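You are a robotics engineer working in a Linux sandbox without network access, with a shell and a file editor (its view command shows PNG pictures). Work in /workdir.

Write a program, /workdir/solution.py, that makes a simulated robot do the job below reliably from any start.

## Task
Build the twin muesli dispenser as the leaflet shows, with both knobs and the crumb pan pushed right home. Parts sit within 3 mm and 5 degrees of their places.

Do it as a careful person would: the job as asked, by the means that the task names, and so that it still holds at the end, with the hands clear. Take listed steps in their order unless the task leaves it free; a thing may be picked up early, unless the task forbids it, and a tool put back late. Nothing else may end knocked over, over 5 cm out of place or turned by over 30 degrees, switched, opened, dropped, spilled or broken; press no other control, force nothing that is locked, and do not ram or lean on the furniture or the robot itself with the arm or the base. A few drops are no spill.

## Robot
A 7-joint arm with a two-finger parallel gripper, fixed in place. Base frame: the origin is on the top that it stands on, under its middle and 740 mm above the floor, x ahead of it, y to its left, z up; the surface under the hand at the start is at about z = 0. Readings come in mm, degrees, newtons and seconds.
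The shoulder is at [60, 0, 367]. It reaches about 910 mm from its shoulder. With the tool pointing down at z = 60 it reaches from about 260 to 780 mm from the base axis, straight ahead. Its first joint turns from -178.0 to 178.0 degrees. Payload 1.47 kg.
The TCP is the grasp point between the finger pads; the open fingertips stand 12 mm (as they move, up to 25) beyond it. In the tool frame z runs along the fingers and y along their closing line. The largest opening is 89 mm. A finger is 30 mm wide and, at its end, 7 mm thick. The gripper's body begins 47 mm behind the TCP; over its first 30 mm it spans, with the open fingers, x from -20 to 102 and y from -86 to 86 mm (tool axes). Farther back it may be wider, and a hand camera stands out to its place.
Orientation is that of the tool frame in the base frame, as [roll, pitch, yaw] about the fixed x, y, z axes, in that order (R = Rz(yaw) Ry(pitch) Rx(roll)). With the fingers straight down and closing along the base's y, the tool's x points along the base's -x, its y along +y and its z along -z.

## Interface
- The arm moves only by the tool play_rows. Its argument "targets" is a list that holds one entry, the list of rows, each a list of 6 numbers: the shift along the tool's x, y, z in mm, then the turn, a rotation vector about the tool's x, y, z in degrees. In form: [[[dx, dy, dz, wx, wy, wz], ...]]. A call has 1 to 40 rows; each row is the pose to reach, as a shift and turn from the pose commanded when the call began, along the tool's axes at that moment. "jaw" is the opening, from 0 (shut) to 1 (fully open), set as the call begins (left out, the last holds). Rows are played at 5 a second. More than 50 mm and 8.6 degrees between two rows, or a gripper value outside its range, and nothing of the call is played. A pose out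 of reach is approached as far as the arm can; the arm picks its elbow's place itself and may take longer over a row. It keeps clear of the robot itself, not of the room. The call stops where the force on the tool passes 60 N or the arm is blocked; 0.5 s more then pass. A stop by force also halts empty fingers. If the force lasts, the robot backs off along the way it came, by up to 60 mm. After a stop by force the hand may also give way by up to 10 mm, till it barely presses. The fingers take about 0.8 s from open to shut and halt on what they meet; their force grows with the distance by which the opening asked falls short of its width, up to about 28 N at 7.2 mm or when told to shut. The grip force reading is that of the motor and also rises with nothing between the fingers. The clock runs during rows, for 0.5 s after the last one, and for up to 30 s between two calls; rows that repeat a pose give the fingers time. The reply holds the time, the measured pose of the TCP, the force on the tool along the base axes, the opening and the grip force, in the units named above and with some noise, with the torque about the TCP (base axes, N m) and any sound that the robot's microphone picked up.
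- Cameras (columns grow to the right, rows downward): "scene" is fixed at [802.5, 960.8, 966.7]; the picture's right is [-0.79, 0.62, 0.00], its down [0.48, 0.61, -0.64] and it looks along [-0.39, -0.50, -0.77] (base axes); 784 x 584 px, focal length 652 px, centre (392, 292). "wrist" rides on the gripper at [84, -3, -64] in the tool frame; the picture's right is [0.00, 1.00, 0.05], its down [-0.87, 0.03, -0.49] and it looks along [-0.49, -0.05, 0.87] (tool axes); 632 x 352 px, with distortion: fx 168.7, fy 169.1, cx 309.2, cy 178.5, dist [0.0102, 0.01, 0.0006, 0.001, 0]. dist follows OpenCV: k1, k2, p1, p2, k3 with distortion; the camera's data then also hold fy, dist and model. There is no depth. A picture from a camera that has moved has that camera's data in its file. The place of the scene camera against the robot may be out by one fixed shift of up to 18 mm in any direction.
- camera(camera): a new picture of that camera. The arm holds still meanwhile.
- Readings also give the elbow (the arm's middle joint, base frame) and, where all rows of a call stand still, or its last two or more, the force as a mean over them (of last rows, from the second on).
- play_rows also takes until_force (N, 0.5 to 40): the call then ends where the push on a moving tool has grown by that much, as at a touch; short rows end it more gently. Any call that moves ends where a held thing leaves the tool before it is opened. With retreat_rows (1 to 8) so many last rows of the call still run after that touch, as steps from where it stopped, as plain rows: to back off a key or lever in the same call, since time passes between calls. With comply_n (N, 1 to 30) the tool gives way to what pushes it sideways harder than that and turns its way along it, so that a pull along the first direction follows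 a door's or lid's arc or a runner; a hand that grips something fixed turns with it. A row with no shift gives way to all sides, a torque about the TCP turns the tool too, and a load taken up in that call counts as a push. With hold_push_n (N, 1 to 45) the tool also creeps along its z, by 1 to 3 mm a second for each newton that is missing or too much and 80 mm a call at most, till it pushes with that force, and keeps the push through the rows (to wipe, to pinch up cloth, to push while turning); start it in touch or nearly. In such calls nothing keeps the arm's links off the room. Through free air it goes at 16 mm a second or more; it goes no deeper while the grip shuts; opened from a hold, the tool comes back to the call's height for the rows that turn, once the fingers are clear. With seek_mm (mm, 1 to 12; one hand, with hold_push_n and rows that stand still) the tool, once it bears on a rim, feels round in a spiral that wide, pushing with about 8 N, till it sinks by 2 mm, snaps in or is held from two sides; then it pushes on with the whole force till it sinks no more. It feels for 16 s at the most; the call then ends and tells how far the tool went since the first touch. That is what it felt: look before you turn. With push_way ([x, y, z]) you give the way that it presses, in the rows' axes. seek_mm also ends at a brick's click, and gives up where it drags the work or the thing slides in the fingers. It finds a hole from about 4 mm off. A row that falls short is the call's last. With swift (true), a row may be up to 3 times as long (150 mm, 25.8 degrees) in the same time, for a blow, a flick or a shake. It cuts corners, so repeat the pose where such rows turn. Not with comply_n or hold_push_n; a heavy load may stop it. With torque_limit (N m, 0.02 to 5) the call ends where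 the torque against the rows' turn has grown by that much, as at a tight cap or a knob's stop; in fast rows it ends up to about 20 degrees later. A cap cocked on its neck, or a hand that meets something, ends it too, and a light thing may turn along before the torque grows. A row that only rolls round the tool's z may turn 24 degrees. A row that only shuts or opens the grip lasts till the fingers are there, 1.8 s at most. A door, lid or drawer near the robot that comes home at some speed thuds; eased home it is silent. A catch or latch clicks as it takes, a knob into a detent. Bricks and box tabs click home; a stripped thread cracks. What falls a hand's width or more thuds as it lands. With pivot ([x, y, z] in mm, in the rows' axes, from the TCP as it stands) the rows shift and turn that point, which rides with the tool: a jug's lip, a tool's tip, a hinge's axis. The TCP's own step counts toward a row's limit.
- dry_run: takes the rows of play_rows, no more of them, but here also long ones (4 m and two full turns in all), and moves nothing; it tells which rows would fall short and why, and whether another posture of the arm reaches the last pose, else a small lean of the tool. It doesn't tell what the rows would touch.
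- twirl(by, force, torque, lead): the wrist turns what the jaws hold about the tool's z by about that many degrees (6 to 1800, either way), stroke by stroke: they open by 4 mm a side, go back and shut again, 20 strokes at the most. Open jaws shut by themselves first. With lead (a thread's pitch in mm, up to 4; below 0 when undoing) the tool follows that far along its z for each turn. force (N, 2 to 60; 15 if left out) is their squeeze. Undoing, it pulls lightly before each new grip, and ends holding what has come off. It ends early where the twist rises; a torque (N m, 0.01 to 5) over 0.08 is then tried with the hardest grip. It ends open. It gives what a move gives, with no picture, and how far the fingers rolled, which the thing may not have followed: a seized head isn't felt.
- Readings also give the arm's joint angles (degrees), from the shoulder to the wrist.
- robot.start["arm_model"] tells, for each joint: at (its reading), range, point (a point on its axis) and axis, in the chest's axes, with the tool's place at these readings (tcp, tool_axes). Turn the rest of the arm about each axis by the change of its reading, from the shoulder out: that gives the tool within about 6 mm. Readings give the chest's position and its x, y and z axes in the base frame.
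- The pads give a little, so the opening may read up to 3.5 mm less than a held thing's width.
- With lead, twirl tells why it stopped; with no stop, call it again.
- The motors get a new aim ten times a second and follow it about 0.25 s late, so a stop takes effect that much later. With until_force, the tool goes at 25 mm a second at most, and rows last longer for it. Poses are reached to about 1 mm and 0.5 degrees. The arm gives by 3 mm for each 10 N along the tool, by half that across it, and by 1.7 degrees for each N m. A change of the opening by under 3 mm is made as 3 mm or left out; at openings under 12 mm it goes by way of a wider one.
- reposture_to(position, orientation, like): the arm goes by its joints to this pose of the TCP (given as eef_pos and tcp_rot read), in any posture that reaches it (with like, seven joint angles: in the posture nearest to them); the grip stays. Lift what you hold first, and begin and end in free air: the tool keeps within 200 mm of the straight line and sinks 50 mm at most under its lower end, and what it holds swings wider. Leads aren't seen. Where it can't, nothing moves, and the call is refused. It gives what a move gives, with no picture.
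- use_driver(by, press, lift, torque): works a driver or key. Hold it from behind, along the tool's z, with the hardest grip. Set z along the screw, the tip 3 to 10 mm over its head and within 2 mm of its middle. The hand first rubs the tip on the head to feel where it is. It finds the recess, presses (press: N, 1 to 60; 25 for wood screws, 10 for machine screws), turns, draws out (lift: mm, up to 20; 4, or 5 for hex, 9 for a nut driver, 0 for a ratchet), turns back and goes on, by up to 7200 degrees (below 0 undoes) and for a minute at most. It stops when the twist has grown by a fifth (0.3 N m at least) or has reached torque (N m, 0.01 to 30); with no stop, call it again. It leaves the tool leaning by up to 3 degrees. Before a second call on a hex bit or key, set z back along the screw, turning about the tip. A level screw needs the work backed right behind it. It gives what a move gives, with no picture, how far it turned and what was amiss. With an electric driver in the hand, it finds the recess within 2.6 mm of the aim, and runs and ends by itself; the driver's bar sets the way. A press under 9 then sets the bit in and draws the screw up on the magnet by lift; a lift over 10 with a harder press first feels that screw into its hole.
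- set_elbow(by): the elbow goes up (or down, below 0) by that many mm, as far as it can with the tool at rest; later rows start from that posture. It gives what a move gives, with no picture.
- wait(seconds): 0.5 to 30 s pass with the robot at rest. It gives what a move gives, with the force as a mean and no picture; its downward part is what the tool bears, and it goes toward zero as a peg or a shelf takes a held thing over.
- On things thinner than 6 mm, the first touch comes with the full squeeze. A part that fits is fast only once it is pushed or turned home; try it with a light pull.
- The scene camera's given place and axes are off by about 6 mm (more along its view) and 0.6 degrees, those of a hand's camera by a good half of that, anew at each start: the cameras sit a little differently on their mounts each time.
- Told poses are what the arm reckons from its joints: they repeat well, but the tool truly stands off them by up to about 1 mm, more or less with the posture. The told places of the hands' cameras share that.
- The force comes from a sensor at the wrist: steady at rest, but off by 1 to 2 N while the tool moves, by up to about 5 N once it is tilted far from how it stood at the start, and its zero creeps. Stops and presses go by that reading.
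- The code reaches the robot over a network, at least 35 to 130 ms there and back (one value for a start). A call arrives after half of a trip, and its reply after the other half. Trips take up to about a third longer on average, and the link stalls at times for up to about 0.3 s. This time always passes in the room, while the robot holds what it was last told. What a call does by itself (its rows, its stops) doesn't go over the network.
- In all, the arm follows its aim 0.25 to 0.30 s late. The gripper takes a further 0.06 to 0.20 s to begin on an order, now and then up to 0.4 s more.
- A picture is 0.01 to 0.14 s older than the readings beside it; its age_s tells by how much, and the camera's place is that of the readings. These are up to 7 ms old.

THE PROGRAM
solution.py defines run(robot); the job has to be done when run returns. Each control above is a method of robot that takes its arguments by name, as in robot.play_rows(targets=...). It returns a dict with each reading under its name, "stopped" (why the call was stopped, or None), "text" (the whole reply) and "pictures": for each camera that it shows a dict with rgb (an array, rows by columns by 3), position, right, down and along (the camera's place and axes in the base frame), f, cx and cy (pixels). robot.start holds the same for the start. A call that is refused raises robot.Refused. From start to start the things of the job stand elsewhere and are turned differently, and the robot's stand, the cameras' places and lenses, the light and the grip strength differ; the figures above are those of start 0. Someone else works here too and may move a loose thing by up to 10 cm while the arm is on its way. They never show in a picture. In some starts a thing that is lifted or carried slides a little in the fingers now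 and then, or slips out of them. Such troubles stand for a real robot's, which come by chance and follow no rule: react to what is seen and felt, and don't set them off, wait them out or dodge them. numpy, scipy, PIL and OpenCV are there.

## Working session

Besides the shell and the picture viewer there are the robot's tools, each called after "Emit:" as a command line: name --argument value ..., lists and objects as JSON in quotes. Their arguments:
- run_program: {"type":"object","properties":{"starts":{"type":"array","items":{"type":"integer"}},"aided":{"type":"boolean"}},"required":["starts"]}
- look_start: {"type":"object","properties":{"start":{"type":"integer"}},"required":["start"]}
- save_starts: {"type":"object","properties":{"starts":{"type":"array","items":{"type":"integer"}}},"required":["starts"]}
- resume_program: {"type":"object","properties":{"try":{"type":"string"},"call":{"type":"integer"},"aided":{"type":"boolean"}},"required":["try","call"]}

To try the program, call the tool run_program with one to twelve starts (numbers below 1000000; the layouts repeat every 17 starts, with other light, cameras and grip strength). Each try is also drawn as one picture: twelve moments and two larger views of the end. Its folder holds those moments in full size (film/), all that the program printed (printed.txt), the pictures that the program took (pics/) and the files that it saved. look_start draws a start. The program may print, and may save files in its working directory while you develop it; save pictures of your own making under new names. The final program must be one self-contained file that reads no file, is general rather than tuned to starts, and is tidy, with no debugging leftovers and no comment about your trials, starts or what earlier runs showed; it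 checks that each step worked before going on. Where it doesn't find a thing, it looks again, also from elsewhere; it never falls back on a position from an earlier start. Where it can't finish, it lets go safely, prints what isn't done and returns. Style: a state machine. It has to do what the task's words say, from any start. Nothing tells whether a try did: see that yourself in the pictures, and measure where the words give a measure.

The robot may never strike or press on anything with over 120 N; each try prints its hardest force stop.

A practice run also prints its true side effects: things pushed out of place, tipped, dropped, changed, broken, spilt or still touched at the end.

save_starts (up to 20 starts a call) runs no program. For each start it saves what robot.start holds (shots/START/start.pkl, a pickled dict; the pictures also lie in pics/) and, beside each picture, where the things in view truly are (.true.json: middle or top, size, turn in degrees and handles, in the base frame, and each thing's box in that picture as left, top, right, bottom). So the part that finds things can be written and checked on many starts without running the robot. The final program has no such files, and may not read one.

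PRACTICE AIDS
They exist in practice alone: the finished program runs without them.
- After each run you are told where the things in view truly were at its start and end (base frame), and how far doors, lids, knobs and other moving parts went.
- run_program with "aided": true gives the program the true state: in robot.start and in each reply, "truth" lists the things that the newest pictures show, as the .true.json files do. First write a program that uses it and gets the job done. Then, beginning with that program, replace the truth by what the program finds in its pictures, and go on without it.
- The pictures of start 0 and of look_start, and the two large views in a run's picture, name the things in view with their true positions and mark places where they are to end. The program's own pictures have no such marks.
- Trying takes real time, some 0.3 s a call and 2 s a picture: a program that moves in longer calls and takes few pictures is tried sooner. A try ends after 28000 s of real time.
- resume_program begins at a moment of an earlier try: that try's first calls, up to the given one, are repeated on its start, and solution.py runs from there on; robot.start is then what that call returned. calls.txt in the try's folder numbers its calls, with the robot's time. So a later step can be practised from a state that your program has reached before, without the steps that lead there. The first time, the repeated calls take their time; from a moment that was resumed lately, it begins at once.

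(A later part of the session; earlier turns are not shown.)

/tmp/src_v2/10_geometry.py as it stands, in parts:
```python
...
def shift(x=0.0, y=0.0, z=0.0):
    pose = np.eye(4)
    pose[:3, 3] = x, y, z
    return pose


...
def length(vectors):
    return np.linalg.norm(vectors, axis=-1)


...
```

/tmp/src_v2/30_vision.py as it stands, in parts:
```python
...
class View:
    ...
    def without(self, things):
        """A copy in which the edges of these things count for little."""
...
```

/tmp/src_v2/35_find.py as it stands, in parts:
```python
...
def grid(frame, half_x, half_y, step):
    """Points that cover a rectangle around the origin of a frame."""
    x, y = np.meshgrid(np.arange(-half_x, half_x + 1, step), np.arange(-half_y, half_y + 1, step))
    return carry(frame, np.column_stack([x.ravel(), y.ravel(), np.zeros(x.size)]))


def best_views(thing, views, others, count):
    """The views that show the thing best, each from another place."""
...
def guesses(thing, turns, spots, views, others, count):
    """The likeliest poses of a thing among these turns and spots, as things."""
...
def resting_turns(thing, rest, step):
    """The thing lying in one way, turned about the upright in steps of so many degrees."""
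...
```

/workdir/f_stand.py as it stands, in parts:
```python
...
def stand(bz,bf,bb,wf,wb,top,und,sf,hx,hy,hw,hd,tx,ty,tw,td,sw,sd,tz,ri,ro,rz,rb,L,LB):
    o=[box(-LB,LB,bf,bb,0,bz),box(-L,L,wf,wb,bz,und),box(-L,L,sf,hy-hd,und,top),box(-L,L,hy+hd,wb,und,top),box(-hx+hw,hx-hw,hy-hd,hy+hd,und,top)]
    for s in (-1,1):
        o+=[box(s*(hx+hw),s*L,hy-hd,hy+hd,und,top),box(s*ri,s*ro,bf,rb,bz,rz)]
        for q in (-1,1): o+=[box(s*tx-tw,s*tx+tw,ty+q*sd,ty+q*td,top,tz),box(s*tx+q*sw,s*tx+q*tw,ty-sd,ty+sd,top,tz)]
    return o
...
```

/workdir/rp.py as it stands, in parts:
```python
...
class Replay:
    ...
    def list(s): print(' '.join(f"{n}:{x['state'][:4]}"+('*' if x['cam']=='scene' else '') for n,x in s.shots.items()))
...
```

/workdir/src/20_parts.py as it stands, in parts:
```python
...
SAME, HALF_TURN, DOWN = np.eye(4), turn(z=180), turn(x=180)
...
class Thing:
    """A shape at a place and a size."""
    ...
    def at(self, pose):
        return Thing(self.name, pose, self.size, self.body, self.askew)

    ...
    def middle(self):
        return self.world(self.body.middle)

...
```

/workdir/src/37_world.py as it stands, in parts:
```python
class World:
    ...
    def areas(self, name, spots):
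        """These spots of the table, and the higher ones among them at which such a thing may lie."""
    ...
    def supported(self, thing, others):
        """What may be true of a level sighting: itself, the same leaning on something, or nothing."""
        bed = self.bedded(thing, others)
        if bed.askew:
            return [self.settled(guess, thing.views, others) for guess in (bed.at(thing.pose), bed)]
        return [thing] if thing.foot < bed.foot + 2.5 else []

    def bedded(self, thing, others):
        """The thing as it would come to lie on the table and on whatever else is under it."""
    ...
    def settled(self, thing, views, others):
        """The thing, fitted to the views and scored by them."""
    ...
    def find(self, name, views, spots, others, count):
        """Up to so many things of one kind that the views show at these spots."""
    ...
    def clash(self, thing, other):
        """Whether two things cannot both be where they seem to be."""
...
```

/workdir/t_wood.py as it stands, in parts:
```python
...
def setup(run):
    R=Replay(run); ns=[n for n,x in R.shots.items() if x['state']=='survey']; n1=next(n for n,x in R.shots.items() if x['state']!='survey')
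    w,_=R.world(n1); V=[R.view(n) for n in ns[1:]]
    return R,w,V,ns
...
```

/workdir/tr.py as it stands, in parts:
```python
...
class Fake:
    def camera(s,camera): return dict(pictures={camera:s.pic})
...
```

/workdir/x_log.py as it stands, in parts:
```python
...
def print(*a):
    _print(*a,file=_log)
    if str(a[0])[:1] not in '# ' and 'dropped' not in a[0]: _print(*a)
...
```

```bash
cd /workdir && cat src/20_parts.py; cat t_wood.py; cat t_trk.py; cat rp.py; cat lg.sh; ls runs | tail -20
```

```text
# --------------------------------------------------------------------------
# The things on the table, at nominal size
# --------------------------------------------------------------------------

# A way to hold a part.  `frame` is the place between the pads (y: the closing
# line, z: along the fingers), about whose y the tool may lean by up to `span`.
# `bites` are the lengths by which the fingertips may pass that place, the best first.
# A `shallow` grip takes the edges of a flat thing with the pads' foremost corners.
# Once lifted, the part may `swing` down between the pads by up to so many degrees.
Grip = namedtuple("Grip", "frame width bites cost shallow span swing", defaults=[False, 180, 0])

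SAME, HALF_TURN, DOWN = np.eye(4), turn(z=180), turn(x=180)


class Shape:
    """One kind of thing.

    `twins` are the turns that leave it looking the same, `rests` the ways in
    which it can lie (the usual one first), and `hue` names its colour.  Other things
    can lie on its `ledges`, each given by its middle, half its width and half its depth.
    What tips over easily is given a wider `berth` by the hand.  The `presses` are
    like grips, but the fingers stay open and bear on a face, to slide the thing along.
    """

    def __init__(self, solids, spacing, twins=(SAME,), rests=(SAME,), grips=(), hue=None,
                 clear=False, ledges=(), berth=0, presses=()):
        self.body, self.presses = Body(solids), presses
        self.twins, self.grips, self.hue, self.clear, self.ledges = twins, grips, hue, clear, ledges
        self.rests = [shift(z=-carry(rest, self.body.corners)[:, 2].min())
                      @ shift(*-carry(rest, self.body.middle)[:2]) @ rest for rest in rests]
        self.outline = Outline(self.body, spacing)
        self.skin = self.body.skin(max(4.0, 1.4 * spacing))
        self.bounds = self.skin + berth * np.sign(self.skin - self.body.middle)
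        cloud = np.random.default_rng(0).uniform(self.skin.min(0), self.skin.max(0), (600, 3))
        self.core = cloud[self.body.distance(cloud) < 0][:60]


def stand_shape():
    solids = [box(-160, 160, -85, 85, 0, 8.5), box(-160, 160, 61, 71.5, 8.5, 111.6),
              box(-160, 160, -35, -7, 111.6, 125), box(-160, 160, 27, 71.5, 111.6, 125),
              box(-48, 48, -7, 27, 111.6, 125)]
    for side in (-1, 1):
        solids += [box(side * 88, side * 160, -7, 27, 111.6, 125),
                   box(side * 106.7, side * 112.7, -85, 58, 8.5, 16.5)]
        solids += [wall + (side * 128.2, -24, 0)
                   for wall in walls((28.7, 5.6, 125), (28.7, 5.6, 137), 3)]
    return Shape(solids, 4, ledges=[((0, 18, 125), 160, 53), ((0, 0, 8.5), 160, 85)])


def pan_shape():
    rim = loft(oblong(104, 54, 4.5), oblong(100, 50, 4.5), oblong(105, 55, 14), oblong(102.5, 52.5, 14))
    solids = [box(-104, 104, -54, 54, 0, 4.5), box(-25, 25, -54.5, -50.5, 2, 36.3)]
    solids += [rim[rim[:, axis] * side > 0] for axis in (0, 1) for side in (-1, 1)]
    return Shape(solids, 2.5, grips=[Grip(shift(0, -52.5, 27) @ DOWN, 4, (10, 4), 0)])


def tag_shape(hue):
    solids = [loft(oblong(24, 1.2, 0), oblong(25, 2, 2), oblong(25, 2, 45))]
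    grips = [Grip(shift(x, 0, 38) @ DOWN, 4, (15, 8, 3), abs(x)) for x in (0, -12, 12, -24, 24)]
    grips += [Grip(shift(z=35) @ turn(z=90) @ DOWN, 50, (10,), 30)]
    grips += [Grip(shift(0, 4, z) @ turn(x=90) @ turn(z=90), 50, (4,), 40 + abs(z - 34), True) for z in (34, 40, 22, 8)]
    grips += [Grip(shift(x, 4, 22.5) @ turn(x=90), 45, (4,), 60 + abs(x), True) for x in (0, -18, 18)]
    return Shape(solids, 1.5, (SAME, HALF_TURN), (SAME, turn(x=90)), grips, hue, berth=2.5)


def chute_shape():
    solids = [loft(oblong(17.4, 14.4, 0), oblong(19.4, 16.4, 3), oblong(19.4, 16.4, 24)),
              box(-28, 28, -23, 23, 24, 27)]
    for side in (-1, 1):
        solids += [box(side * 25, side * 28, -23, 23, 24, 94), box(-28, 28, side * 20, side * 23, 24, 45.5)]
        solids += [box(end * 8.6, end * 28, side * 20, side * 23, 45.5, 94) for end in (-1, 1)]
    grips = [Grip(shift(z=76) @ turn(z=90) @ DOWN, 56, (16, 6, -4), 0), Grip(shift(z=76) @ DOWN, 46, (16, 6, -4), 3)]
    grips += [Grip(shift(26.5, 0, 86) @ turn(z=90) @ DOWN, 3, (10, 4), 20),
              Grip(shift(0, 21.5, 86) @ DOWN, 3, (10, 4), 20)]
    return Shape(solids, 2, (SAME, HALF_TURN), (SAME, turn(x=90), turn(y=90), DOWN), grips, "red")


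def wheel_shape():
    """Its axle lies along y."""
    solids = [carry(turn(x=90), loft(circle(8, -28), circle(8, 28)))]
    solids += [carry(turn(y=angle), box(-22.5, 22.5, -18.5, 18.5, -1.5, 1.5)) for angle in (0, 60, 120)]
    twins = [turn(y=angle) @ end for angle in range(0, 360, 60) for end in (SAME, HALF_TURN)]
    grips = [Grip(DOWN, 56, (11, 8), 0), Grip(turn(x=90), 40.5, (11,), 15), Grip(turn(z=90) @ DOWN, 45, (11,), 20)]
    return Shape(solids, 2, twins, (SAME, turn(x=90)), grips, "blue")


def knob_shape():
    """Its shaft points along y, from the outer face of its head."""
    shaft = carry(turn(z=30), loft(circle(4.6, 24, 6), circle(4.6, 67, 6), circle(2.7, 72, 6)))
    solids = [loft(circle(9, 0), circle(9, 0.8)), loft(circle(15.5, 0.8), circle(15.5, 24)), shaft]
    grips = [Grip(shift(y=y) @ turn(y=roll) @ turn(z=90) @ DOWN, 31.5, (9, 5), cost + abs(roll) / 10)
             for roll in (0, -15, 15, 30) for y, cost in ((1, 0), (12, 10))]
    return Shape([carry(turn(x=-90), solid) for solid in solids], 1.5,
                 [turn(y=angle) for angle in range(0, 360, 60)], (SAME, turn(x=90)), grips, "dark")


def hopper_shape():
    solids = [box(-24.4, 24.4, -19.4, 19.4, 0, 17), loft(oblong(24.4, 19.4, 17), oblong(55, 42.5, 48.5))]
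    solids += walls((55, 42.5, 48.5), (55, 42.5, 149), 3)
    grips = [Grip(shift(x, 41, 134) @ DOWN, 3, (15, 6), abs(x) / 3) for x in (0, -20, 20)]
    grips += [Grip(shift(53.5, y, 134) @ turn(z=90) @ DOWN, 3, (15, 6), 4 + abs(y) / 3) for y in (0, -12, 12)]
    grips += [Grip(shift(z=-2) @ turn(z=angle), width, (17, 11), 20, span=90) for angle, width in ((0, 38.8), (90, 48.8))]
    presses = [Grip(turn(z=side) @ shift(0, half, 99) @ turn(x=90) @ turn(z=angle), 60, (-4,), 0, True, 45)
               for side, half in ((0, 42.5), (90, 55)) for angle in range(0, 180, 30)]
    return Shape(solids, 2.5, (SAME, HALF_TURN), (SAME, turn(x=90), turn(y=90), DOWN), grips,
                 clear=True, presses=presses)


def lid_shape():
    solids = [loft(oblong(49.3, 36.8, 0), oblong(51.3, 38.8, 2), oblong(51.3, 38.8, 8)),
              box(-57, 57, -44.5, 44.5, 8, 11),
              loft(circle(6, 11), circle(6, 22)), loft(circle(11, 22), circle(11, 33))]
    grips = [Grip(shift(z=27.5) @ turn(z=angle) @ DOWN, 22, (11, 5), 0) for angle in range(0, 180, 15)]
    presses = [Grip(shift(x, y, 11) @ turn(z=angle) @ DOWN, 14, (-4, -9), 0, True, 60)
               for x, y in ((44, -31), (46, 0), (44, 31), (0, 33)) for angle in range(0, 180, 15)]
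    return Shape(solids, 2, (SAME, HALF_TURN), grips=grips, ledges=[((0, 0, 11), 57, 44)], presses=presses)


def rest_shape():
    solids = [box(-56.5, 56.5, -40, 40, 0, 6), box(-53.2, -25.2, 19.2, 28.4, 6, 17),
              box(-53.2, -44.2, 19.2, 28.4, 17, 23), box(-34.2, -25.2, 19.2, 28.4, 17, 23)]
    solids += [wall + (25.7, -20.3, 0) for wall in walls((28.6, 5.6, 6), (28.6, 5.6, 18), 3)]
    return Shape(solids, 3, hue="wood", ledges=[((0, 0, 6), 60, 44)])


def holder_shape():
    solids = [box(-50, 50, -40, 40, 0, 5.5)] + walls((35.5, 30.8, 5.5), (35.5, 30.8, 23), 10.3)
    return Shape(solids, 3, (SAME, HALF_TURN), (SAME, DOWN), hue="wood")


def leaflet_shape():
    board = loft(oblong(221.5, 1.5, 0) + (0, -100, 0), oblong(221.5, 1.5, 280) + (0, 50, 0))
    return Shape([box(-221.5, 221.5, -101.5, 101.5, 0, 3), board], 8)


SHAPES = {
    "stand": stand_shape(), "pan": pan_shape(),
    "muesli tag": tag_shape("green"), "granola tag": tag_shape("orange"),
    "chute": chute_shape(), "wheel": wheel_shape(), "knob": knob_shape(),
    "hopper": hopper_shape(), "lid": lid_shape(), "rest": rest_shape(), "holder": holder_shape(),
    "leaflet": leaflet_shape(),
    "cartons": Shape([box(-950, -730, 35, 260, 0, 235)], 8),  # on the next table, as seen from the stand
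}

# The leaflet's steps.  Each part has its `seat` on the stand (x: to the right as
# seen from the front, y: to the back) and goes `into` another.  Where the hand has
# no room at the seat, it sets the part down `short` of it, to the front.  The
# `legs` lead from there out into the open; the part comes in along them.
Step = namedtuple("Step", "label part seat into legs short", defaults=[0])
SIDES = (("left", -68), ("right", 68))
STEPS = [
    Step("crumb pan", "pan", shift(0, 5, 10), "stand", [(0, 0, 21), (0, -60, 0)], 55),
    Step("muesli tag", "muesli tag", shift(-128.2, -24, 125), "stand", [(0, 0, 26)]),
    Step("granola tag", "granola tag", shift(128.2, -24, 125), "stand", [(0, 0, 26)]),
    *[Step(f"{side} chute", "chute", shift(x, 10, 101), "stand", [(0, 0, 38)]) for side, x in SIDES],
    *[Step(f"{side} wheel", "wheel", shift(x, 10, 154.5), f"{side} chute", [(0, 0, 76)]) for side, x in SIDES],
    *[Step(f"{side} knob", "knob", shift(x, -40.5, 154.5), f"{side} wheel", [(0, -57, 0)]) for side, x in SIDES],
    *[Step(f"{side} hopper", "hopper", shift(x, 10, 181), f"{side} chute", [(0, 0, 28)]) for side, x in SIDES],
    *[Step(f"{side} lid", "lid", shift(x, 10, 322), f"{side} hopper", [(0, 0, 22)]) for side, x in SIDES],
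]
# The parts that are pushed home, and the point on each that takes the push.
PUSH_POINTS = {"pan": (0, -54.5, 20), "knob": (0, 0, 0)}


class Thing:
    """A shape at a place and a size."""

    def __init__(self, name, pose, size=1.0, body=None, askew=False):
        self.name, self.pose, self.size = name, pose, size
        self.shape = SHAPES.get(name)
        self.body = body or self.shape.body
        self.askew = askew  # whether it leans on something, rather than lying in one of its ways
        self.views, self.score = [], 0  # the best pictures of it at this place, and how well they show it

    def at(self, pose):
        return Thing(self.name, pose, self.size, self.body, self.askew)

    def world(self, points):
        return carry(self.pose, np.asarray(points, float) * self.size)

    def local(self, points):
        return carry(inverse(self.pose), points) / self.size

    def frame(self, nominal):
        """Where a pose that is given on the nominal shape lies."""
        return self.pose @ shift(*nominal[:3, 3] * (self.size - 1)) @ nominal

    @property
    def middle(self):
        return self.world(self.body.middle)

    @property
    def foot(self):
        return self.world(self.body.corners)[:, 2].min()

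    def hides(self, points, eye):
        """Which of the points it hides from the eye."""
        rays, middle = unit(points - eye), self.middle - eye
        near = length(middle - (rays @ middle)[:, None] * rays) < self.body.radius * self.size
        index = np.flatnonzero(near)
        for first in range(0, len(index), 4000):
            batch = index[first:first + 4000]
            near[batch] = self.body.hides(self.local(points[batch]), self.local(eye))
        return near
from rp import *
def setup(run):
    R=Replay(run); ns=[n for n,x in R.shots.items() if x['state']=='survey']; n1=next(n for n,x in R.shots.items() if x['state']!='survey')
    w,_=R.world(n1); V=[R.view(n) for n in ns[1:]]
    return R,w,V,ns
if __name__=='__main__':
  for run in sys.argv[1:]:
    R,w,V,ns=setup(run)
    tr={(t['name'],round(t['centre'][0]/30),round(t['centre'][1]/30)):t for n in list(R.shots)[:60] for t in R.shots[n]['truth'] or [] if 'rest' in t['name'] or 'holder' in t['name']}.values()
    w.things=[t for t in w.things if t.name in('stand','chute','wheel','lid','leaflet','pan')]
    spots=grid(w.stand.pose @ shift(y=30), 650, 320, 5); t0=time.time()
    print(run,end=' ')
    for name in('rest','holder'):
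        F=w.find(name,V,spots,w.things,4)
        def lab(f):
            t=min(tr,key=lambda t:length((f.middle-t['centre'])[:2]),default=None); d=length((f.middle-t['centre'])[:2]) if t else 999
            return (t['name'].split()[1][0]+f'{d:.0f}' if d<40 else str(f.middle[:2].round().astype(int).tolist()))+f'|{f.score*100:.0f}'
        print(name,*map(lab,F),end='; ')
    print('t',round(time.time()-t0),flush=True)
from rp import *
R=Replay(sys.argv[1]); last=None
for n,x in R.shots.items():
    if x['part'] is None or x['things'][x['part']][0]!='hopper': continue
    w,p=R.world(n); T=[t for t in x['truth'] or [] if t['name']=='hopper']
    if not T: continue
    t=min(T,key=lambda t:length(p.middle-t['centre'])); k=(x['state'][:4],t['centre'],t['yaw'],t['tilt'])
    if k!=last and x['state'] not in('carry',): print(n,*k,'believed',p.middle.round(),'up',p.pose[2,:3].round(2),'axis',round(np.degrees(np.arctan2(p.pose[1,2],p.pose[0,2]))),'lean',round(lean(x['pose'])),t['foot_top_z'])
    last=k
from tr import *
class Replay:
    def __init__(s,run):
        s.run=run=glob.glob(f'runs/*{run}')[0] if not run.startswith('runs') else run
        s.L=pickle.load(open(f'{run}/log.pkl','rb')); s.r=Fake(); s.r.start=s.L['start']; s.arm=Arm(s.r); s.shots={x['n']:x for x in s.L['shots']}
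    def view(s,n):
        x=s.shots[n]; a=s.arm; a.pose,a.joints,a.gap=x['pose'],x['joints'],x['gap']
        s.r.pic=loadpic(sorted(glob.glob(f"{s.run}/pics/*.png"),key=lambda f:int(os.path.basename(f).split('_')[0]))[2+list(s.shots).index(n)]); return a.look(x['cam'])
    def world(s,n):
        x=s.shots[n]; s.arm.mounts.update(x['mounts']); w=World(s.arm.mounts); w.things=[Thing(*t) for t in x['things']]; w.stand=w.things[0] if w.things else None
        for k,i in x.get('seated',{}).items(): w.seated[k]=w.things[i]
        return w,(w.things[x['part']] if x['part'] is not None else None)
    def truth(s,n,size): return [x for x in (true_thing(t,size) for t in s.shots[n]['truth'] or []) if x]
    def list(s): print(' '.join(f"{n}:{x['state'][:4]}"+('*' if x['cam']=='scene' else '') for n,x in s.shots.items()))
    def show(s,ns,out='v/a.png',cols=2,k=1,over=True):
        ims=[]
        for n in ns:
            w,p=s.world(n); v=s.view(n); ims.append(draw(v,w.things if over else [],w.things,k))
        mont(ims,cols,out,labels=ns)
if __name__=='__main__':
    R=Replay(sys.argv[1])
    if len(sys.argv)>2: R.show([abs(int(a)) for a in sys.argv[2:]],over=int(sys.argv[2])>0)
    else: R.list()
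# lg.sh RUN from to
awk -v a=$2 -v b=$3 '/^ *#[0-9]/{n=$1; sub("#","",n); n+=0} n>=a && n<=b' runs/*$1/log.txt | sed -E 's/ Fmax [^)]*//g; s/stopped in row 3: it sank.*touch.:/seek/' | grep -vE 'release>|withdraw>|grasp>CARR' | cut -c1-${4:-190}
048_start103
049_start104
049_start105
049_start107
049_start132
050_start105
050_start132
051_start108
051_start123
051_start144
051_start149
052_start136
052_start140
052_start161
052_start166
055_start136
056_start161
056_start531
056_start565
056_start582
```

```bash
cd /workdir && cat src/35_find.py; cat tr.py; cat > t_lean.py <<'E'
from t_wood import *
for run in sys.argv[1:]:
    R,w,V,ns=setup(run)
    T={}
    for n in list(R.shots)[:30]:
        for t in R.shots[n]['truth'] or []:
            if t['name']=='hopper': T[tuple(np.round(np.array(t['centre'])/30))]=t
    print(run,[(t['centre'],t['yaw'],t['tilt']) for t in T.values()])
    w.things=[t for t in w.things if t.name in('stand','chute','wheel','lid','leaflet','pan','rest','holder')]
    w.scene_known=True
    spots=grid(w.stand.pose @ shift(y=30), 650, 320, 5); t0=time.time()
    old=w.FAINT; w.FAINT=0.15
    F=w.find('hopper',V,spots,w.things,2)
    for f in F:
        t=min(T.values(),key=lambda t:length((f.middle-t['centre'])))
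        print('  ',f.middle.round(),'off',round(length(f.middle-t['centre']),1),'score',round(f.score,2),'askew',f.askew,'up',f.pose[2,:3].round(2),'foot',round(f.foot-w.table,1),[v.camera[0] for v in f.views])
    print('t',round(time.time()-t0),flush=True)
E
export OMP_NUM_THREADS=1 OPENBLAS_NUM_THREADS=1
(timeout 500 python3 t_lean.py 056_start565 056_start161 > a.txt 2>&1 &  timeout 500 python3 t_lean.py 056_start582 056_start531 > b.txt 2>&1; wait); cat a.txt b.txt
```

```text
# --------------------------------------------------------------------------
# Finding things
# --------------------------------------------------------------------------

def nudge(values):
    return shift(*values[:3]) @ turn(*values[3:6])


def thinned(items, count):
    return items[np.linspace(0, len(items) - 1, min(count, len(items))).astype(int)]


def grid(frame, half_x, half_y, step):
    """Points that cover a rectangle around the origin of a frame."""
    x, y = np.meshgrid(np.arange(-half_x, half_x + 1, step), np.arange(-half_y, half_y + 1, step))
    return carry(frame, np.column_stack([x.ravel(), y.ravel(), np.zeros(x.size)]))


def best_views(thing, views, others, count):
    """The views that show the thing best, each from another place."""
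    points, chosen = thing.world(thinned(thing.shape.skin, 30)), []
    others = [other for other in others if other is not thing]
    worth = [view.sees(points, others).mean() ** 2 * view.detail(thing.middle) for view in views]
    for k in np.argsort(worth)[::-1]:
        if worth[k] > 0.05 and all(length(views[k].eye - view.eye) > 10 for view in chosen):
            chosen.append(views[k])
    return chosen[:count]


def refit(thing, views, others, spreads, reaches, axes=SAME):
    """Fits a thing's pose.  `spreads` are along and about `axes`, then for its size."""
    pose, size, pivot = thing.pose, thing.size, shift(*thing.middle - axes[:3, 3]) @ axes

    def apply(values):
        thing.pose = pivot @ nudge(values) @ inverse(pivot) @ pose
        thing.size = size + values[6:].sum()

    fit_edges([(thing, view) for view in views], others, apply, spreads, reaches)


def match(thing, views, others, by_colour=True):
    """How well the pictures bear a thing out, from 0 to 1.  Its silhouette counts most."""
    edges, weights, colours = [[0]], [[8]], []
    for view in views:
        index, pixels, normals = view.edge_points(thing, others)
        if len(index):
            points = thing.shape.outline.points[index]
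            edges.append(view.edge_strength(pixels, normals))
            inner = thing.body.hides(points, 2 * points - thing.local(view.eye))
            weights.append(np.where(inner, 0.35, 1) * (1 - 0.75 * view.glare(pixels)))
        if thing.shape.hue and by_colour:
            points = thing.world(thing.shape.core)
            points = points[view.sees(points, [other for other in others if other is not thing])]
            hues = sample(view.hue(thing.shape.hue), view.project(points)[0]) / 255
            colours.append(hues.sum() / (len(points) + 5))
    # Glare washes colours out, so the best views decide.
    colour = ramp(np.mean(sorted(colours)[-3:]), -0.05, 0.28) if colours else 1
    return np.average(np.concatenate(edges), weights=np.concatenate(weights)) * colour


def lettering(tag, views, others):
    """How much paler a tag is along its writing than along the same strip of its lower half."""
    contrasts, weights = [0], [0.05]
    for view in views:
        facing = unit(tag.local(view.eye) - tag.body.middle)[1]
        strips = tag.world([(x, 2 * np.sign(facing), z) for z in (29.5, 15.5) for x in range(-16, 17, 2)])
        if view.sees(strips, others).all():
            upper, lower = np.log(sample(view.tone, view.project(strips)[0]).min(1)).reshape(2, -1)
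            contrasts.append(np.percentile(upper - lower, 30))
            weights.append((facing * view.detail(tag.middle)) ** 2)
    return np.average(contrasts, weights=weights)


def handle_match(pan, views, others):
    """Like `match`, but for as much of the pan's handle as stands clear of its rim in the pictures."""
    points, edges = pan.shape.outline.points, [[0.25] * 10]
    for view in views:
        _, pixels, normals = view.edge_points(pan, others)
        rim = cKDTree(view.project(pan.world(points[points[:, 2] < 15]))[0])
        clear = rim.query(pixels)[0] > 2.5 + 2 * view.detail(pan.middle)
        if clear.any():
            edges.append(view.edge_strength(pixels[clear], normals[clear]))
    return np.concatenate(edges).mean()


def rough_match(thing, turns, spots, view):
    """A quick measure of fit in one view, for the thing in each turn at each spot."""
    outline, matrix = thing.shape.outline, view.matrix
    eyes = ((view.eye - spots - turns[:, None, :3, 3]) @ turns[:, :3, :3]).reshape(-1, 3) / thing.size
    cameras = np.repeat((matrix @ turns)[:, None], len(spots), 1).astype(np.float32)
    cameras[..., 3] += spots @ matrix[:, :3].T
    cameras = cameras.reshape(-1, 3, 4)
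    aspects, scores = np.rint(unit(eyes) * 2.4) @ (49, 7, 1), np.zeros(len(eyes))
    for aspect in np.unique(aspects):
        alike = np.flatnonzero(aspects == aspect)
        eye = eyes[alike].mean(0)
        index = np.flatnonzero(outline.showing(eye))
        if not thing.shape.clear:
            index = index[~thing.body.hides(outline.points[index], eye)]
        index = thinned(index, 56) if len(index) else [0]
        points = np.vstack([outline.points[index].T * thing.size, np.ones(len(index))]).astype(np.float32)
        ways = outline.ways[index].T.astype(np.float32)
        for batch in np.array_split(alike, len(alike) // 1000 + 1):
            rows = cameras[batch].swapaxes(0, 1)
            (u, v, depth), (du, dv, deeper) = rows @ points, rows[..., :3] @ ways
            u, v = (u, v) / np.maximum(depth, 1)
            scores[batch] = view.near_lines.take(view.cells(u, v, du - u * deeper, dv - v * deeper)).mean(1)
    return scores.reshape(len(turns), len(spots)) / 127


def guesses(thing, turns, spots, views, others, count):
    """The likeliest poses of a thing among these turns and spots, as things."""
    turns = np.array(turns)
    middles = spots + thing.at(turns[0]).middle
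    worth = np.array([view.sees(middles, others) * view.detail(middles) for view in views])
    used = (worth > 0) & (worth >= np.sort(worth, 0)[-4:][0])
    colour = np.ones(len(spots))
    if thing.shape.hue:
        colours = [(seen > 0) * view.hue_near(thing.shape.hue, middles)
                   for view, seen in zip(views, worth)]
        colour = np.sort(colours, 0)[-4:].mean(0)
        used &= colour > 0.2
    scores = np.zeros((len(turns), len(spots)))
    for view, use in zip(views, used):
        for batch in np.array_split(np.flatnonzero(use), len(turns) * use.sum() // 200000 + 1):
            scores[:, batch] += rough_match(thing, turns, spots[batch], view)
    scores *= ramp(colour, -0.3, 0.4) / (used.sum(0) + 0.5)
    return list(itertools.islice(peaks(thing, turns, spots, scores, 25, 8 + thing.body.radius / 5), count))


def peaks(thing, turns, spots, scores, degrees, distance):
    """The thing at the turns and spots that score best, which are so many degrees or mm apart."""
    while scores.max(initial=0) > 0.05:
        way, spot = np.unravel_index(scores.argmax(), scores.shape)
        yield thing.at(shift(*spots[spot]) @ turns[way])
        scores[np.ix_([apart(other, turns[way])[1] < degrees for other in turns],
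                      length(spots - spots[spot]) < distance)] = 0


def resting_turns(thing, rest, step):
    """The thing lying in one way, turned about the upright in steps of so many degrees."""
    rest = thing.at(SAME).frame(rest)
    repeats = any(apart(HALF_TURN @ rest, rest @ twin)[1] < 1 for twin in thing.shape.twins)
    span = 180 if repeats else 360
    count = round(span / step)
    return [turn(z=span * k / count) @ rest for k in range(count)]


def nearest_twin(thing, pose):
    """Of the poses in which the thing looks as it does, the one that is turned most like this one."""
    return min((thing.pose @ twin for twin in thing.shape.twins), key=lambda twin: apart(twin, pose)[1])


def mismatch(thing, pose):
    """Distance and angle by which the thing is off a pose."""
    return length(thing.middle - thing.at(pose).middle), apart(nearest_twin(thing, pose), pose)[1]


def misfit(part, seat):
    """The same for a part in its seat, where wheels and knobs are free to spin."""
    distance, angle = mismatch(part, seat)
    if part.name in ("wheel", "knob"):
        angle = np.degrees(np.arccos(min(1, abs(part.pose[:3, 1] @ seat[:3, 1]))))
    return distance, angle


def overlap(thing, other):
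    """How deep one thing reaches into the other's bounds."""
    if length(thing.middle - other.middle) > thing.body.radius * thing.size + other.body.radius * other.size:
        return 0
    planes = other.body.wrapping
    points = other.local(thing.world(thinned(thing.shape.skin, 300)))
    return -(points @ planes[:, :3].T + planes[:, 3]).max(1).min()
from dev import *
NAMES={'crumb pan':'pan','paddle wheel':'wheel','portion knob':'knob','hopper lid':'lid','dispenser stand':'stand','parts rest':'rest','hopper holder':'holder'}
def true_thing(t,size):
    n=NAMES.get(t['name'],t['name'])
    if n not in SHAPES: return None
    R=turn(z=t['yaw'])
    if n=='leaflet': size=t['size'][0]/443
    if n=='hopper' and t['tilt']>45:
        h=t['foot_top_z'][1]-t['foot_top_z'][0]; R=R@(turn(x=-90) if h<98*size else turn(y=90))
    if n=='holder' and t['tilt']>100: R=R@DOWN
    return Thing(n,shift(*t['centre'])@R@shift(*-SHAPES[n].body.middle*size),size)
def truths(lists):
    T={}
    for l in lists:
        for t in l or []: T[(t['name'],round(t['centre'][0]/30),round(t['centre'][1]/30))]=t
    size=[t for t in T.values() if 'stand' in t['name']][0]['size'][0]/320
    out=[]
    for t in T.values():
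        x=true_thing(t,size)
        if x and not any(o.name==x.name and length(o.middle-x.middle)<10 for o in out): out.append(x)
    return out
class Fake:
    def camera(s,camera): return dict(pictures={camera:s.pic})
def load(run):
    D=pickle.load(open(f'runs/{run}/survey.pkl','rb')); r=Fake(); r.start=D['start']; arm=Arm(r); V=[]
    for s in D['shots']:
        arm.pose,arm.joints,arm.gap,r.pic=s['pose'],s['joints'],s['gap'],s['pic']; V.append(arm.look(s['cam']))
    T=[s['truth'] for s in D['shots']]
    return arm,V,truths(T) if any(T) else None
def err(t,T):
    c=[x for x in T if x.name==t.name]
    if not c: return np.full(3,999.),999
    x=min(c,key=lambda x:length(x.middle-t.middle))
    return t.middle-x.middle,min(apart(t.pose@w,x.pose)[1] for w in t.shape.twins)
def loadw(run):
    arm,V,T=load(run); L,m=pickle.load(open(f'runs/{run}/world.pkl','rb')); arm.mounts.update(m)
    w=World(arm.mounts); w.things=[Thing(*x) for x in L]; w.stand=w.things[0]; return arm,V,T,w
def patch(v,t,size=150,pad=1.25):
    p=v.project(t.middle)[0]; r=max(length(v.project(t.world(t.body.corners))[0]-p).max()*pad,8); k=size/2/r
    return cv2.warpAffine(v.rgb[:,:,::-1],np.array([[k,0,size/2-k*p[0]],[0,k,size/2-k*p[1]]]),(size,size),flags=cv2.INTER_CUBIC)
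def topview(things,centre,half=260,size=420,extra=()):
    im=np.full((size,size,3),255,np.uint8); k=size/2/half
    P=lambda p:np.rint(np.stack([(p[:,1]-centre[1])*k+size/2,(p[:,0]-centre[0])*k+size/2],1)).astype(np.int32)
    col=dict(chute=(0,0,220),wheel=(220,80,0),hopper=(180,180,0),rest=(0,150,200),holder=(0,150,200),hand=(0,160,0))
    for t in [PEDESTAL,*things,*extra]:
        for s in t.body.solids: cv2.polylines(im,[cv2.convexHull(P(t.world(s)))],True,col.get(t.name,(60,60,60)),1,cv2.LINE_AA)
    cv2.circle(im,tuple(map(int,P(np.array([[60.,0]]))[0])),int(50*k),(0,0,0),2); return im
def world_of(i):
    g=sorted(glob.glob(f'runs/*_start{i}/survey.pkl'))
    if g: arm,V,T=load(g[0].split('/')[1])
    else:
        r=Fake(); r.start=pickle.load(open(f'runs/021_start{i+34}/log.pkl','rb'))['start']; arm=Arm(r)
        T=[Thing(*x) for x in pickle.load(open(f'runs/021_start{i+34}/world.pkl','rb'))[0]]
    st=[t for t in T if t.name=='stand'][0]
    for t in T:
        if i%17==8 and t.name=='hopper' and t.pose[2,2]<.5: t.pose=shift(*t.middle)@HALF_TURN@shift(*-t.middle)@t.pose
    if not any(t.name=='leaflet' for t in T): T.append(Thing('leaflet',st.pose@shift(378,289),1))
    return arm,T,st
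056_start565 [([400.0, 18.0, 36.0], -98.0, 83), ([185.0, 693.0, 64.0], 178.0, 0)]
   [186. 692.  62.] off 2.3 score 0.49 askew False up [0. 0. 1.] foot 0.1 ['w', 's', 'w', 'w', 'w', 'w']
   [ 463. 1016.   32.] off 427.3 score 0.33 askew False up [0. 1. 0.] foot -0.2 ['s', 'w', 'w', 'w', 'w']
t 40
056_start161 [([144.0, -306.0, 65.0], -44.0, 0), ([618.0, 484.0, 40.0], -142.0, 74)]
   [ 146. -304.   65.] off 2.5 score 0.53 askew False up [0. 0. 1.] foot -0.1 ['s', 'w', 'w', 'w', 'w', 'w']
   [869. 563.  65.] off 264.8 score 0.3 askew False up [ 0.  0. -1.] foot 0.1 ['s', 'w', 'w', 'w']
t 44
056_start582 [([390.0, 19.0, 36.0], -95.0, 83), ([184.0, 693.0, 64.0], 178.0, 0)]
   [185. 693.  63.] off 1.7 score 0.52 askew False up [0. 0. 1.] foot 0.1 ['s', 'w', 'w', 'w', 'w', 'w']
   [ 462. 1004.   63.] off 417.4 score 0.34 askew False up [ 0.  0. -1.] foot -0.2 ['s', 'w', 'w', 'w']
t 40
056_start531 [([407.0, 39.0, 39.0], -84.0, 87), ([184.0, 693.0, 64.0], 178.0, 0)]
   [186. 692.  63.] off 2.8 score 0.47 askew False up [0. 0. 1.] foot 0.1 ['s', 'w', 'w', 'w', 'w', 'w']
   [408.  39.  39.] off 1.0 score 0.39 askew True up [0.09 1.   0.05] foot 0.9 ['s', 'w', 'w', 'w', 'w', 'w']
t 45
```

```bash
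cd /workdir && cat > t_lean2.py <<'E'
from t_wood import *
for run in sys.argv[1:]:
    R,w,V,ns=setup(run)
    T={}
    for n in list(R.shots)[:30]:
        for t in R.shots[n]['truth'] or []:
            if t['name']=='hopper' and t['tilt']>45: T=t
    print(run,T)
    w.things=[t for t in w.things if t.name in('stand','chute','wheel','lid','leaflet','pan','rest','holder')]
    w.scene_known=True; others=w.things
    spots=grid(w.stand.pose @ shift(y=30), 650, 320, 5); t0=time.time()
    model=Thing('hopper',SAME,w.stand.size); V=[v.without(others) for v in V]
    for ri,rest in enumerate(model.shape.rests[1:3]):
        turns = resting_turns(model, rest, 440 / (model.body.radius + 10))
        G=guesses(model,turns,w.areas('hopper',spots)[0],V,others,10)
        for k,g in enumerate(G):
            d=length(g.middle-T['centre'])
            if d<60:
                best=best_views(g,V,others,6); s=w.settled(g,best,others); bed=w.bedded(s,others)
                print(' rest',ri,'rank',k,'off',round(d),'level',round(s.score,2),(s.middle-T['centre']).round(),'axis',round(np.degrees(np.arctan2(s.pose[1,2],s.pose[0,2]))),'bed',bed.askew,bed.pose[2,:3].round(2),round(bed.foot-s.foot,1))
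                for x in w.supported(s,others): print('     supported',round(x.score,2),(x.middle-T['centre']).round(),x.pose[2,:3].round(2),'clash',[o.name for o in others if w.clash(x,o)])
                a=s.at(s.pose); a.askew=True; x=w.settled(a,best,others); print('     free',round(x.score,2),(x.middle-T['centre']).round(),x.pose[2,:3].round(2),'clash',[o.name for o in others if w.clash(x,o)])
    print('t',round(time.time()-t0),flush=True)
E
export OMP_NUM_THREADS=1 OPENBLAS_NUM_THREADS=1
(timeout 500 python3 t_lean2.py 056_start565 056_start161 > a.txt 2>&1 &  timeout 500 python3 t_lean2.py 056_start582 056_start531 > b.txt 2>&1; wait); cat a.txt b.txt
```

```text
056_start565 {'name': 'hopper', 'centre': [400.0, 18.0, 36.0], 'size': [104.0, 80.0, 141.0], 'yaw': -98.0, 'tilt': 83, 'foot_top_z': [-12.0, 84.0]}
 rest 0 rank 0 off 4 level 0.28 [ 1. -0. -4.] axis -7 bed False [0.   1.   0.03] -0.1
     supported 0.28 [ 1. -0. -4.] [0. 1. 0.] clash []
     free 0.35 [ 1. -1.  0.] [-0.    0.99  0.12] clash []
 rest 0 rank 5 off 44 level 0.19 [45. -6. -4.] axis 173 bed False [0. 1. 0.] -0.2
     supported 0.19 [45. -6. -4.] [0. 1. 0.] clash []
     free 0.25 [45. -7.  3.] [ 0.01  1.   -0.08] clash []
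t 17
056_start161 {'name': 'hopper', 'centre': [618.0, 484.0, 40.0], 'size': [108.0, 84.0, 146.0], 'yaw': -142.0, 'tilt': 74, 'foot_top_z': [-21.0, 100.0]}
 rest 0 rank 5 off 8 level 0.2 [ 3. -4. -6.] axis 124 bed False [0. 1. 0.] -0.1
     supported 0.2 [ 3. -4. -6.] [0. 1. 0.] clash []
     free 0.23 [ 2. -3. -4.] [-0.01  0.99  0.14] clash []
t 17
056_start582 {'name': 'hopper', 'centre': [390.0, 19.0, 36.0], 'size': [104.0, 80.0, 141.0], 'yaw': -95.0, 'tilt': 83, 'foot_top_z': [-12.0, 84.0]}
 rest 0 rank 0 off 5 level 0.29 [ 2. -1. -3.] axis -5 bed False [0. 1. 0.] -0.1
     supported 0.29 [ 2. -1. -3.] [0. 1. 0.] clash []
     free 0.35 [ 1. -0. -1.] [-0.01  0.99  0.12] clash []
 rest 0 rank 6 off 44 level 0.19 [42. -6. -3.] axis 174 bed False [0. 1. 0.] -0.1
     supported 0.19 [42. -6. -3.] [0. 1. 0.] clash []
     free 0.2 [44. -5.  1.] [ 0.    1.   -0.05] clash []
 rest 0 rank 8 off 32 level 0.15 [22. 23. -3.] axis -94 bed False [0. 1. 0.] -0.1
     supported 0.15 [22. 23. -3.] [0. 1. 0.] clash []
     free 0.16 [24. 24.  1.] [0.04 1.   0.03] clash []
t 17
056_start531 {'name': 'hopper', 'centre': [407.0, 39.0, 39.0], 'size': [104.0, 80.0, 141.0], 'yaw': -84.0, 'tilt': 87, 'foot_top_z': [-9.0, 88.0]}
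 rest 0 rank 0 off 7 level 0.31 [ 1. -2. -7.] axis 6 bed True [-0.    0.96  0.26] 1.6
     supported 0.39 [ 1.  0. -0.] [0.09 1.   0.05] clash []
     supported 0.37 [ 1. -0. -0.] [0.08 0.99 0.08] clash []
     free 0.39 [ 1.  0. -0.] [0.09 1.   0.05] clash []
 rest 0 rank 1 off 45 level 0.17 [46.  5. -7.] axis -175 bed True [-0.13  0.99  0.03] -0.7
     supported 0.24 [47.  4.  2.] [-0.08  1.   -0.04] clash []
     supported 0.24 [46.  4.  3.] [-0.08  1.   -0.04] clash []
     free 0.24 [47.  4.  2.] [-0.08  1.   -0.04] clash []
 rest 0 rank 3 off 28 level 0.18 [18. 23. -7.] axis -83 bed True [ 0.06  1.   -0.08] -0.8
     supported 0.2 [18. 24.  0.] [ 0.05  1.   -0.04] clash []
     supported 0.2 [19. 24.  2.] [ 0.05  1.   -0.04] clash []
     free 0.2 [18. 24.  0.] [ 0.05  1.   -0.04] clash []
 rest 0 rank 4 off 33 level 0.14 [ 23. -22.  -7.] axis 94 bed True [-0.01  0.99  0.12] -0.1
     supported 0.16 [ 24. -21.   0.] [-0.04  1.    0.03] clash []
     supported 0.16 [ 24. -20.   1.] [-0.04  1.    0.03] clash []
     free 0.16 [ 24. -21.   0.] [-0.04  1.    0.03] clash []
 rest 1 rank 1 off 9 level 0.18 [1. 9. 5.] axis 8 bed True [-0.99  0.03  0.14] -0.7
     supported 0.18 [ 1.  9. -0.] [-1.   -0.01  0.  ] clash []
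     supported 0.19 [-0. 11.  6.] [-0.99  0.11  0.09] clash []
     free 0.18 [ 1.  9. -0.] [-1.   -0.01  0.  ] clash []
 rest 1 rank 9 off 44 level 0.15 [32. 28.  5.] axis -86 bed False [-1.  0.  0.] 10.1
     supported 0.15 [32. 28.  5.] [-1.  0.  0.] clash []
     free 0.14 [32. 27.  3.] [-1.    0.    0.02] clash []
t 19
```

```bash
cd /workdir && export OMP_NUM_THREADS=1 OPENBLAS_NUM_THREADS=1; cat runs/056_start161/printed.txt | head -40; python3 t_trk.py 056_start161 | cut -c1-170 | head -70
```

```text
APPROACH: the hopper is gone
SLIDE: the arm fell short
CARRY: the stand or the part has shifted
SLIDE: the arm fell short
SLIDE: the arm fell short
APPROACH: the hopper is not where it was
WITHDRAW: stopped in row 1: the held thing left the tool; the commanded pose is now the measured one
APPROACH: the hopper is not where it was
The dispenser is built.
END left lid[0.1,-0.7,2.5;0,0] right lid[-1.6,-0.1,2.5;0,0] mem 943
170 appr [618.0, 484.0, 40.0] -142.0 74 believed [614. 488.  34.] up [0. 1. 0.] axis 128 lean 30 [-21.0, 100.0]
785 appr [144.0, -306.0, 65.0] -44.0 0 believed [ 146. -304.   65.] up [0. 0. 1.] axis 0 lean 0 [-8.0, 139.0]
826 with [480.0, 149.0, 243.0] -127.0 0 believed [481. 149. 243.] up [-0.   -0.01  1.  ] axis 143 lean 0 [170.0, 316.0]
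828 chec [480.0, 149.0, 243.0] -127.0 0 believed [481. 149. 243.] up [-0.   -0.01  1.  ] axis 143 lean 0 [170.0, 316.0]
834 appr [617.0, 485.0, 39.0] -141.0 75 believed [618. 484.  40.] up [-0.    0.96  0.29] axis 128 lean 31 [-20.0, 99.0]
854 appr [617.0, 486.0, 39.0] -140.0 76 believed [618. 484.  40.] up [-0.    0.96  0.27] axis 128 lean 18 [-19.0, 97.0]
877 appr [598.0, 469.0, 34.0] -129.0 90 believed [618. 485.  41.] up [0.   0.96 0.27] axis 128 lean 32 [-8.0, 76.0]
897 with [595.0, 466.0, 34.0] -126.0 90 believed [627. 440.  34.] up [0. 1. 0.] axis -174 lean 0 [-8.0, 76.0]
899 chec [595.0, 466.0, 34.0] -126.0 90 believed [627. 440.  34.] up [0. 1. 0.] axis -174 lean 0 [-8.0, 76.0]
904 appr [595.0, 466.0, 34.0] -126.0 90 believed [595. 466.  34.] up [0. 1. 0.] axis 144 lean 0 [-8.0, 76.0]
920 with [595.0, 466.0, 34.0] -126.0 90 believed [625. 466.  34.] up [0. 1. 0.] axis -156 lean 1 [-8.0, 76.0]
922 chec [595.0, 466.0, 34.0] -126.0 90 believed [625. 466.  34.] up [0. 1. 0.] axis -156 lean 0 [-8.0, 76.0]
927 appr [595.0, 466.0, 34.0] -126.0 90 believed [595. 466.  34.] up [0. 1. 0.] axis 144 lean 0 [-8.0, 76.0]
948 appr [610.0, 456.0, 34.0] -115.0 90 believed [625. 466.  34.] up [0. 1. 0.] axis -156 lean 45 [-8.0, 76.0]
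1009 with [611.0, 456.0, 34.0] -115.0 90 believed [669. 486.  34.] up [0. 1. 0.] axis -160 lean 15 [-8.0, 76.0]
1011 chec [611.0, 456.0, 34.0] -115.0 90 believed [669. 486.  34.] up [0. 1. 0.] axis -160 lean 15 [-8.0, 76.0]
1016 appr [611.0, 456.0, 34.0] -115.0 90 believed [611. 456.  34.] up [0. 1. 0.] axis 154 lean 30 [-8.0, 76.0]
1032 with [665.0, 481.0, 34.0] -98.0 90 believed [701. 546.  34.] up [0. 1. 0.] axis -161 lean 30 [-8.0, 76.0]
1034 chec [665.0, 481.0, 34.0] -98.0 90 believed [701. 546.  34.] up [0. 1. 0.] axis -161 lean 30 [-8.0, 76.0]
1039 appr [665.0, 481.0, 34.0] -98.0 90 believed [665. 481.  34.] up [0. 1. 0.] axis 172 lean 15 [-8.0, 76.0]
1057 with [653.0, 477.0, 34.0] -89.0 90 believed [635. 451.  34.] up [0. 1. 0.] axis -173 lean 15 [-8.0, 76.0]
1059 chec [653.0, 477.0, 34.0] -89.0 90 believed [635. 451.  34.] up [0. 1. 0.] axis -173 lean 15 [-8.0, 76.0]
1064 appr [653.0, 477.0, 34.0] -89.0 90 believed [653. 477.  34.] up [0. 1. 0.] axis -179 lean 15 [-8.0, 76.0]
1081 with [646.0, 476.0, 34.0] -84.0 90 believed [623. 447.  34.] up [0. 1. 0.] axis -164 lean 15 [-8.0, 76.0]
1083 chec [646.0, 476.0, 34.0] -84.0 90 believed [623. 447.  34.] up [0. 1. 0.] axis -164 lean 15 [-8.0, 76.0]
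1090 appr [646.0, 476.0, 34.0] -84.0 90 believed [646. 476.  34.] up [0. 1. 0.] axis -174 lean 45 [-8.0, 76.0]
1105 gras [645.0, 476.0, 334.0] -85.0 90 believed [645. 476. 334.] up [-0.  1. -0.] axis -174 lean 45 [292.0, 376.0]
1133 with [401.0, 43.0, 243.0] -126.0 0 believed [401.  43. 243.] up [-0. -0.  1.] axis -126 lean 45 [170.0, 316.0]
1135 chec [401.0, 43.0, 243.0] -126.0 0 believed [401.  43. 243.] up [-0. -0.  1.] axis -126 lean 45 [170.0, 316.0]
```

```bash
cd /workdir && sh lg.sh 056_start161 850 1085 230 | grep -iE "slide|hold_push|Stuck|>" | head -90
```

```text
#851 recover>CHOO  
#851 choose>APPR == park hopper cost 6 w59 lean 18,18  cpu17
#865 approach>SLID  hopp[0.1,0.3,0.1|42] hopp[-0.1,-0.1,-0.1|32] hopp[0,0,-0.2|27] cpu35
#872 slide>None gap 59.5 F[1.5 3.6 6. ] creep(-4.2)
SLIDE: the arm fell short
#874 recover>CHOO  
#874 choose>APPR == park hopper cost 15 w59 lean 32,32  cpu23
#878 approach>None stand:999mm|0 rest:999mm|64 rest:999mm|53 missing [] hopp[-0.2,-0.3,-0.1|10] cpu12
#878 recover>CHOO  
#878 choose>APPR == park hopper cost 0 w59 lean 0,0  cpu115
#889 approach>SLID  hopp[0,-0.4,0|44] hopp[0.1,-0.2,-0.1|43] hopp[0,-0.1,0|46] cpu48
#895 slide>WITH gap 60.0 F[-3.   2.   7.9] creep(-3.3)
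#900 check>RECO  hopp[1.1,0.2,-0.8|11] cpu19
#901 recover>CHOO  
#901 choose>APPR == park hopper cost 0 w59 lean 0,0  cpu128
#912 approach>SLID  hopp[0,0,0|45] hopp[0.3,0,0.1|45] hopp[0,0,0|44] cpu47
#918 slide>WITH gap 59.5 F[1.  2.2 6.4] creep(-3.9)
#923 check>RECO  hopp[-0.6,1.2,0.9|5] cpu21
#924 recover>CHOO  
#924 choose>APPR == park hopper cost 0 w59 lean 0,0  cpu128
#935 approach>SLID  hopp[0.2,-0.1,0.1|46] hopp[0.3,0,0.2|45] hopp[0,-0.1,0|45] cpu51
#941 slide>WITH gap 59.5 F[2.  1.5 5.6] creep(-3.7)
#943 recover>CHOO  
#943 choose>APPR == left hopper cost 59 w3 lean 45,45 
#949 approach>None rest:999mm|63 rest:999mm|53 missing ['hopper'] hopp[-1,0.3,-0.4|5] cpu14
#949 recover>SEAR  
#991 search>CHOO wheel:1mm|48 hopper:1mm|44 muesli tag:1mm|45 hopper:1mm|41 missing []  cpu194
#991 choose>APPR == park hopper cost 2 w59 lean 15,15  cpu124
#1002 approach>SLID  hopp[0.1,0.2,0|44] hopp[0.1,-0.1,0|46] hopp[0.2,0.2,0|43] cpu37
#1007 slide>WITH gap 60.0 F[-4.5 -1.8  6.6] creep(-2.8)
#1012 check>RECO  hopp[-1.9,0.3,2.1|7] cpu20
#1013 recover>CHOO  
#1013 choose>APPR == park hopper cost 13 w59 lean 30,30  cpu124
#1026 approach>SLID  hopp[-0.2,0.2,0.1|41] hopp[0,0.1,0.1|39] hopp[0.1,-0.3,0|34] cpu45
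#1030 slide>WITH gap 59.5 F[-1.9 -1.4  6.7] creep(-1.5)
#1035 check>RECO  hopp[1,0.7,0.7|4] cpu18
#1036 recover>CHOO  
#1036 choose>APPR == park hopper cost 2 w59 lean 15,15  cpu114
#1050 approach>SLID  hopp[0.2,-0.2,0.1|49] hopp[0.3,-0.4,0.2|47] hopp[0.1,-0.2,0|42] cpu38
#1055 slide>WITH gap 58.9 F[0.5 4.1 6.9] creep(-1.8)
#1060 check>RECO  hopp[0.2,0.4,-0.2|7] cpu21
#1061 recover>CHOO  
#1061 choose>APPR == park hopper cost 2 w59 lean 15,15  cpu137
#1075 approach>SLID  hopp[0.1,0,0|53] hopp[0.3,-0.3,0|48] hopp[0,0,0|44] cpu29
#1079 slide>WITH gap 59.2 F[1.2 4.1 6.8] creep(-2.6)
#1084 check>RECO  hopp[-0.1,0.7,1|7] cpu18
#1085 recover>CHOO  
#1085 choose>APPR == left hopper cost 79 w3 lean 45,45 
```

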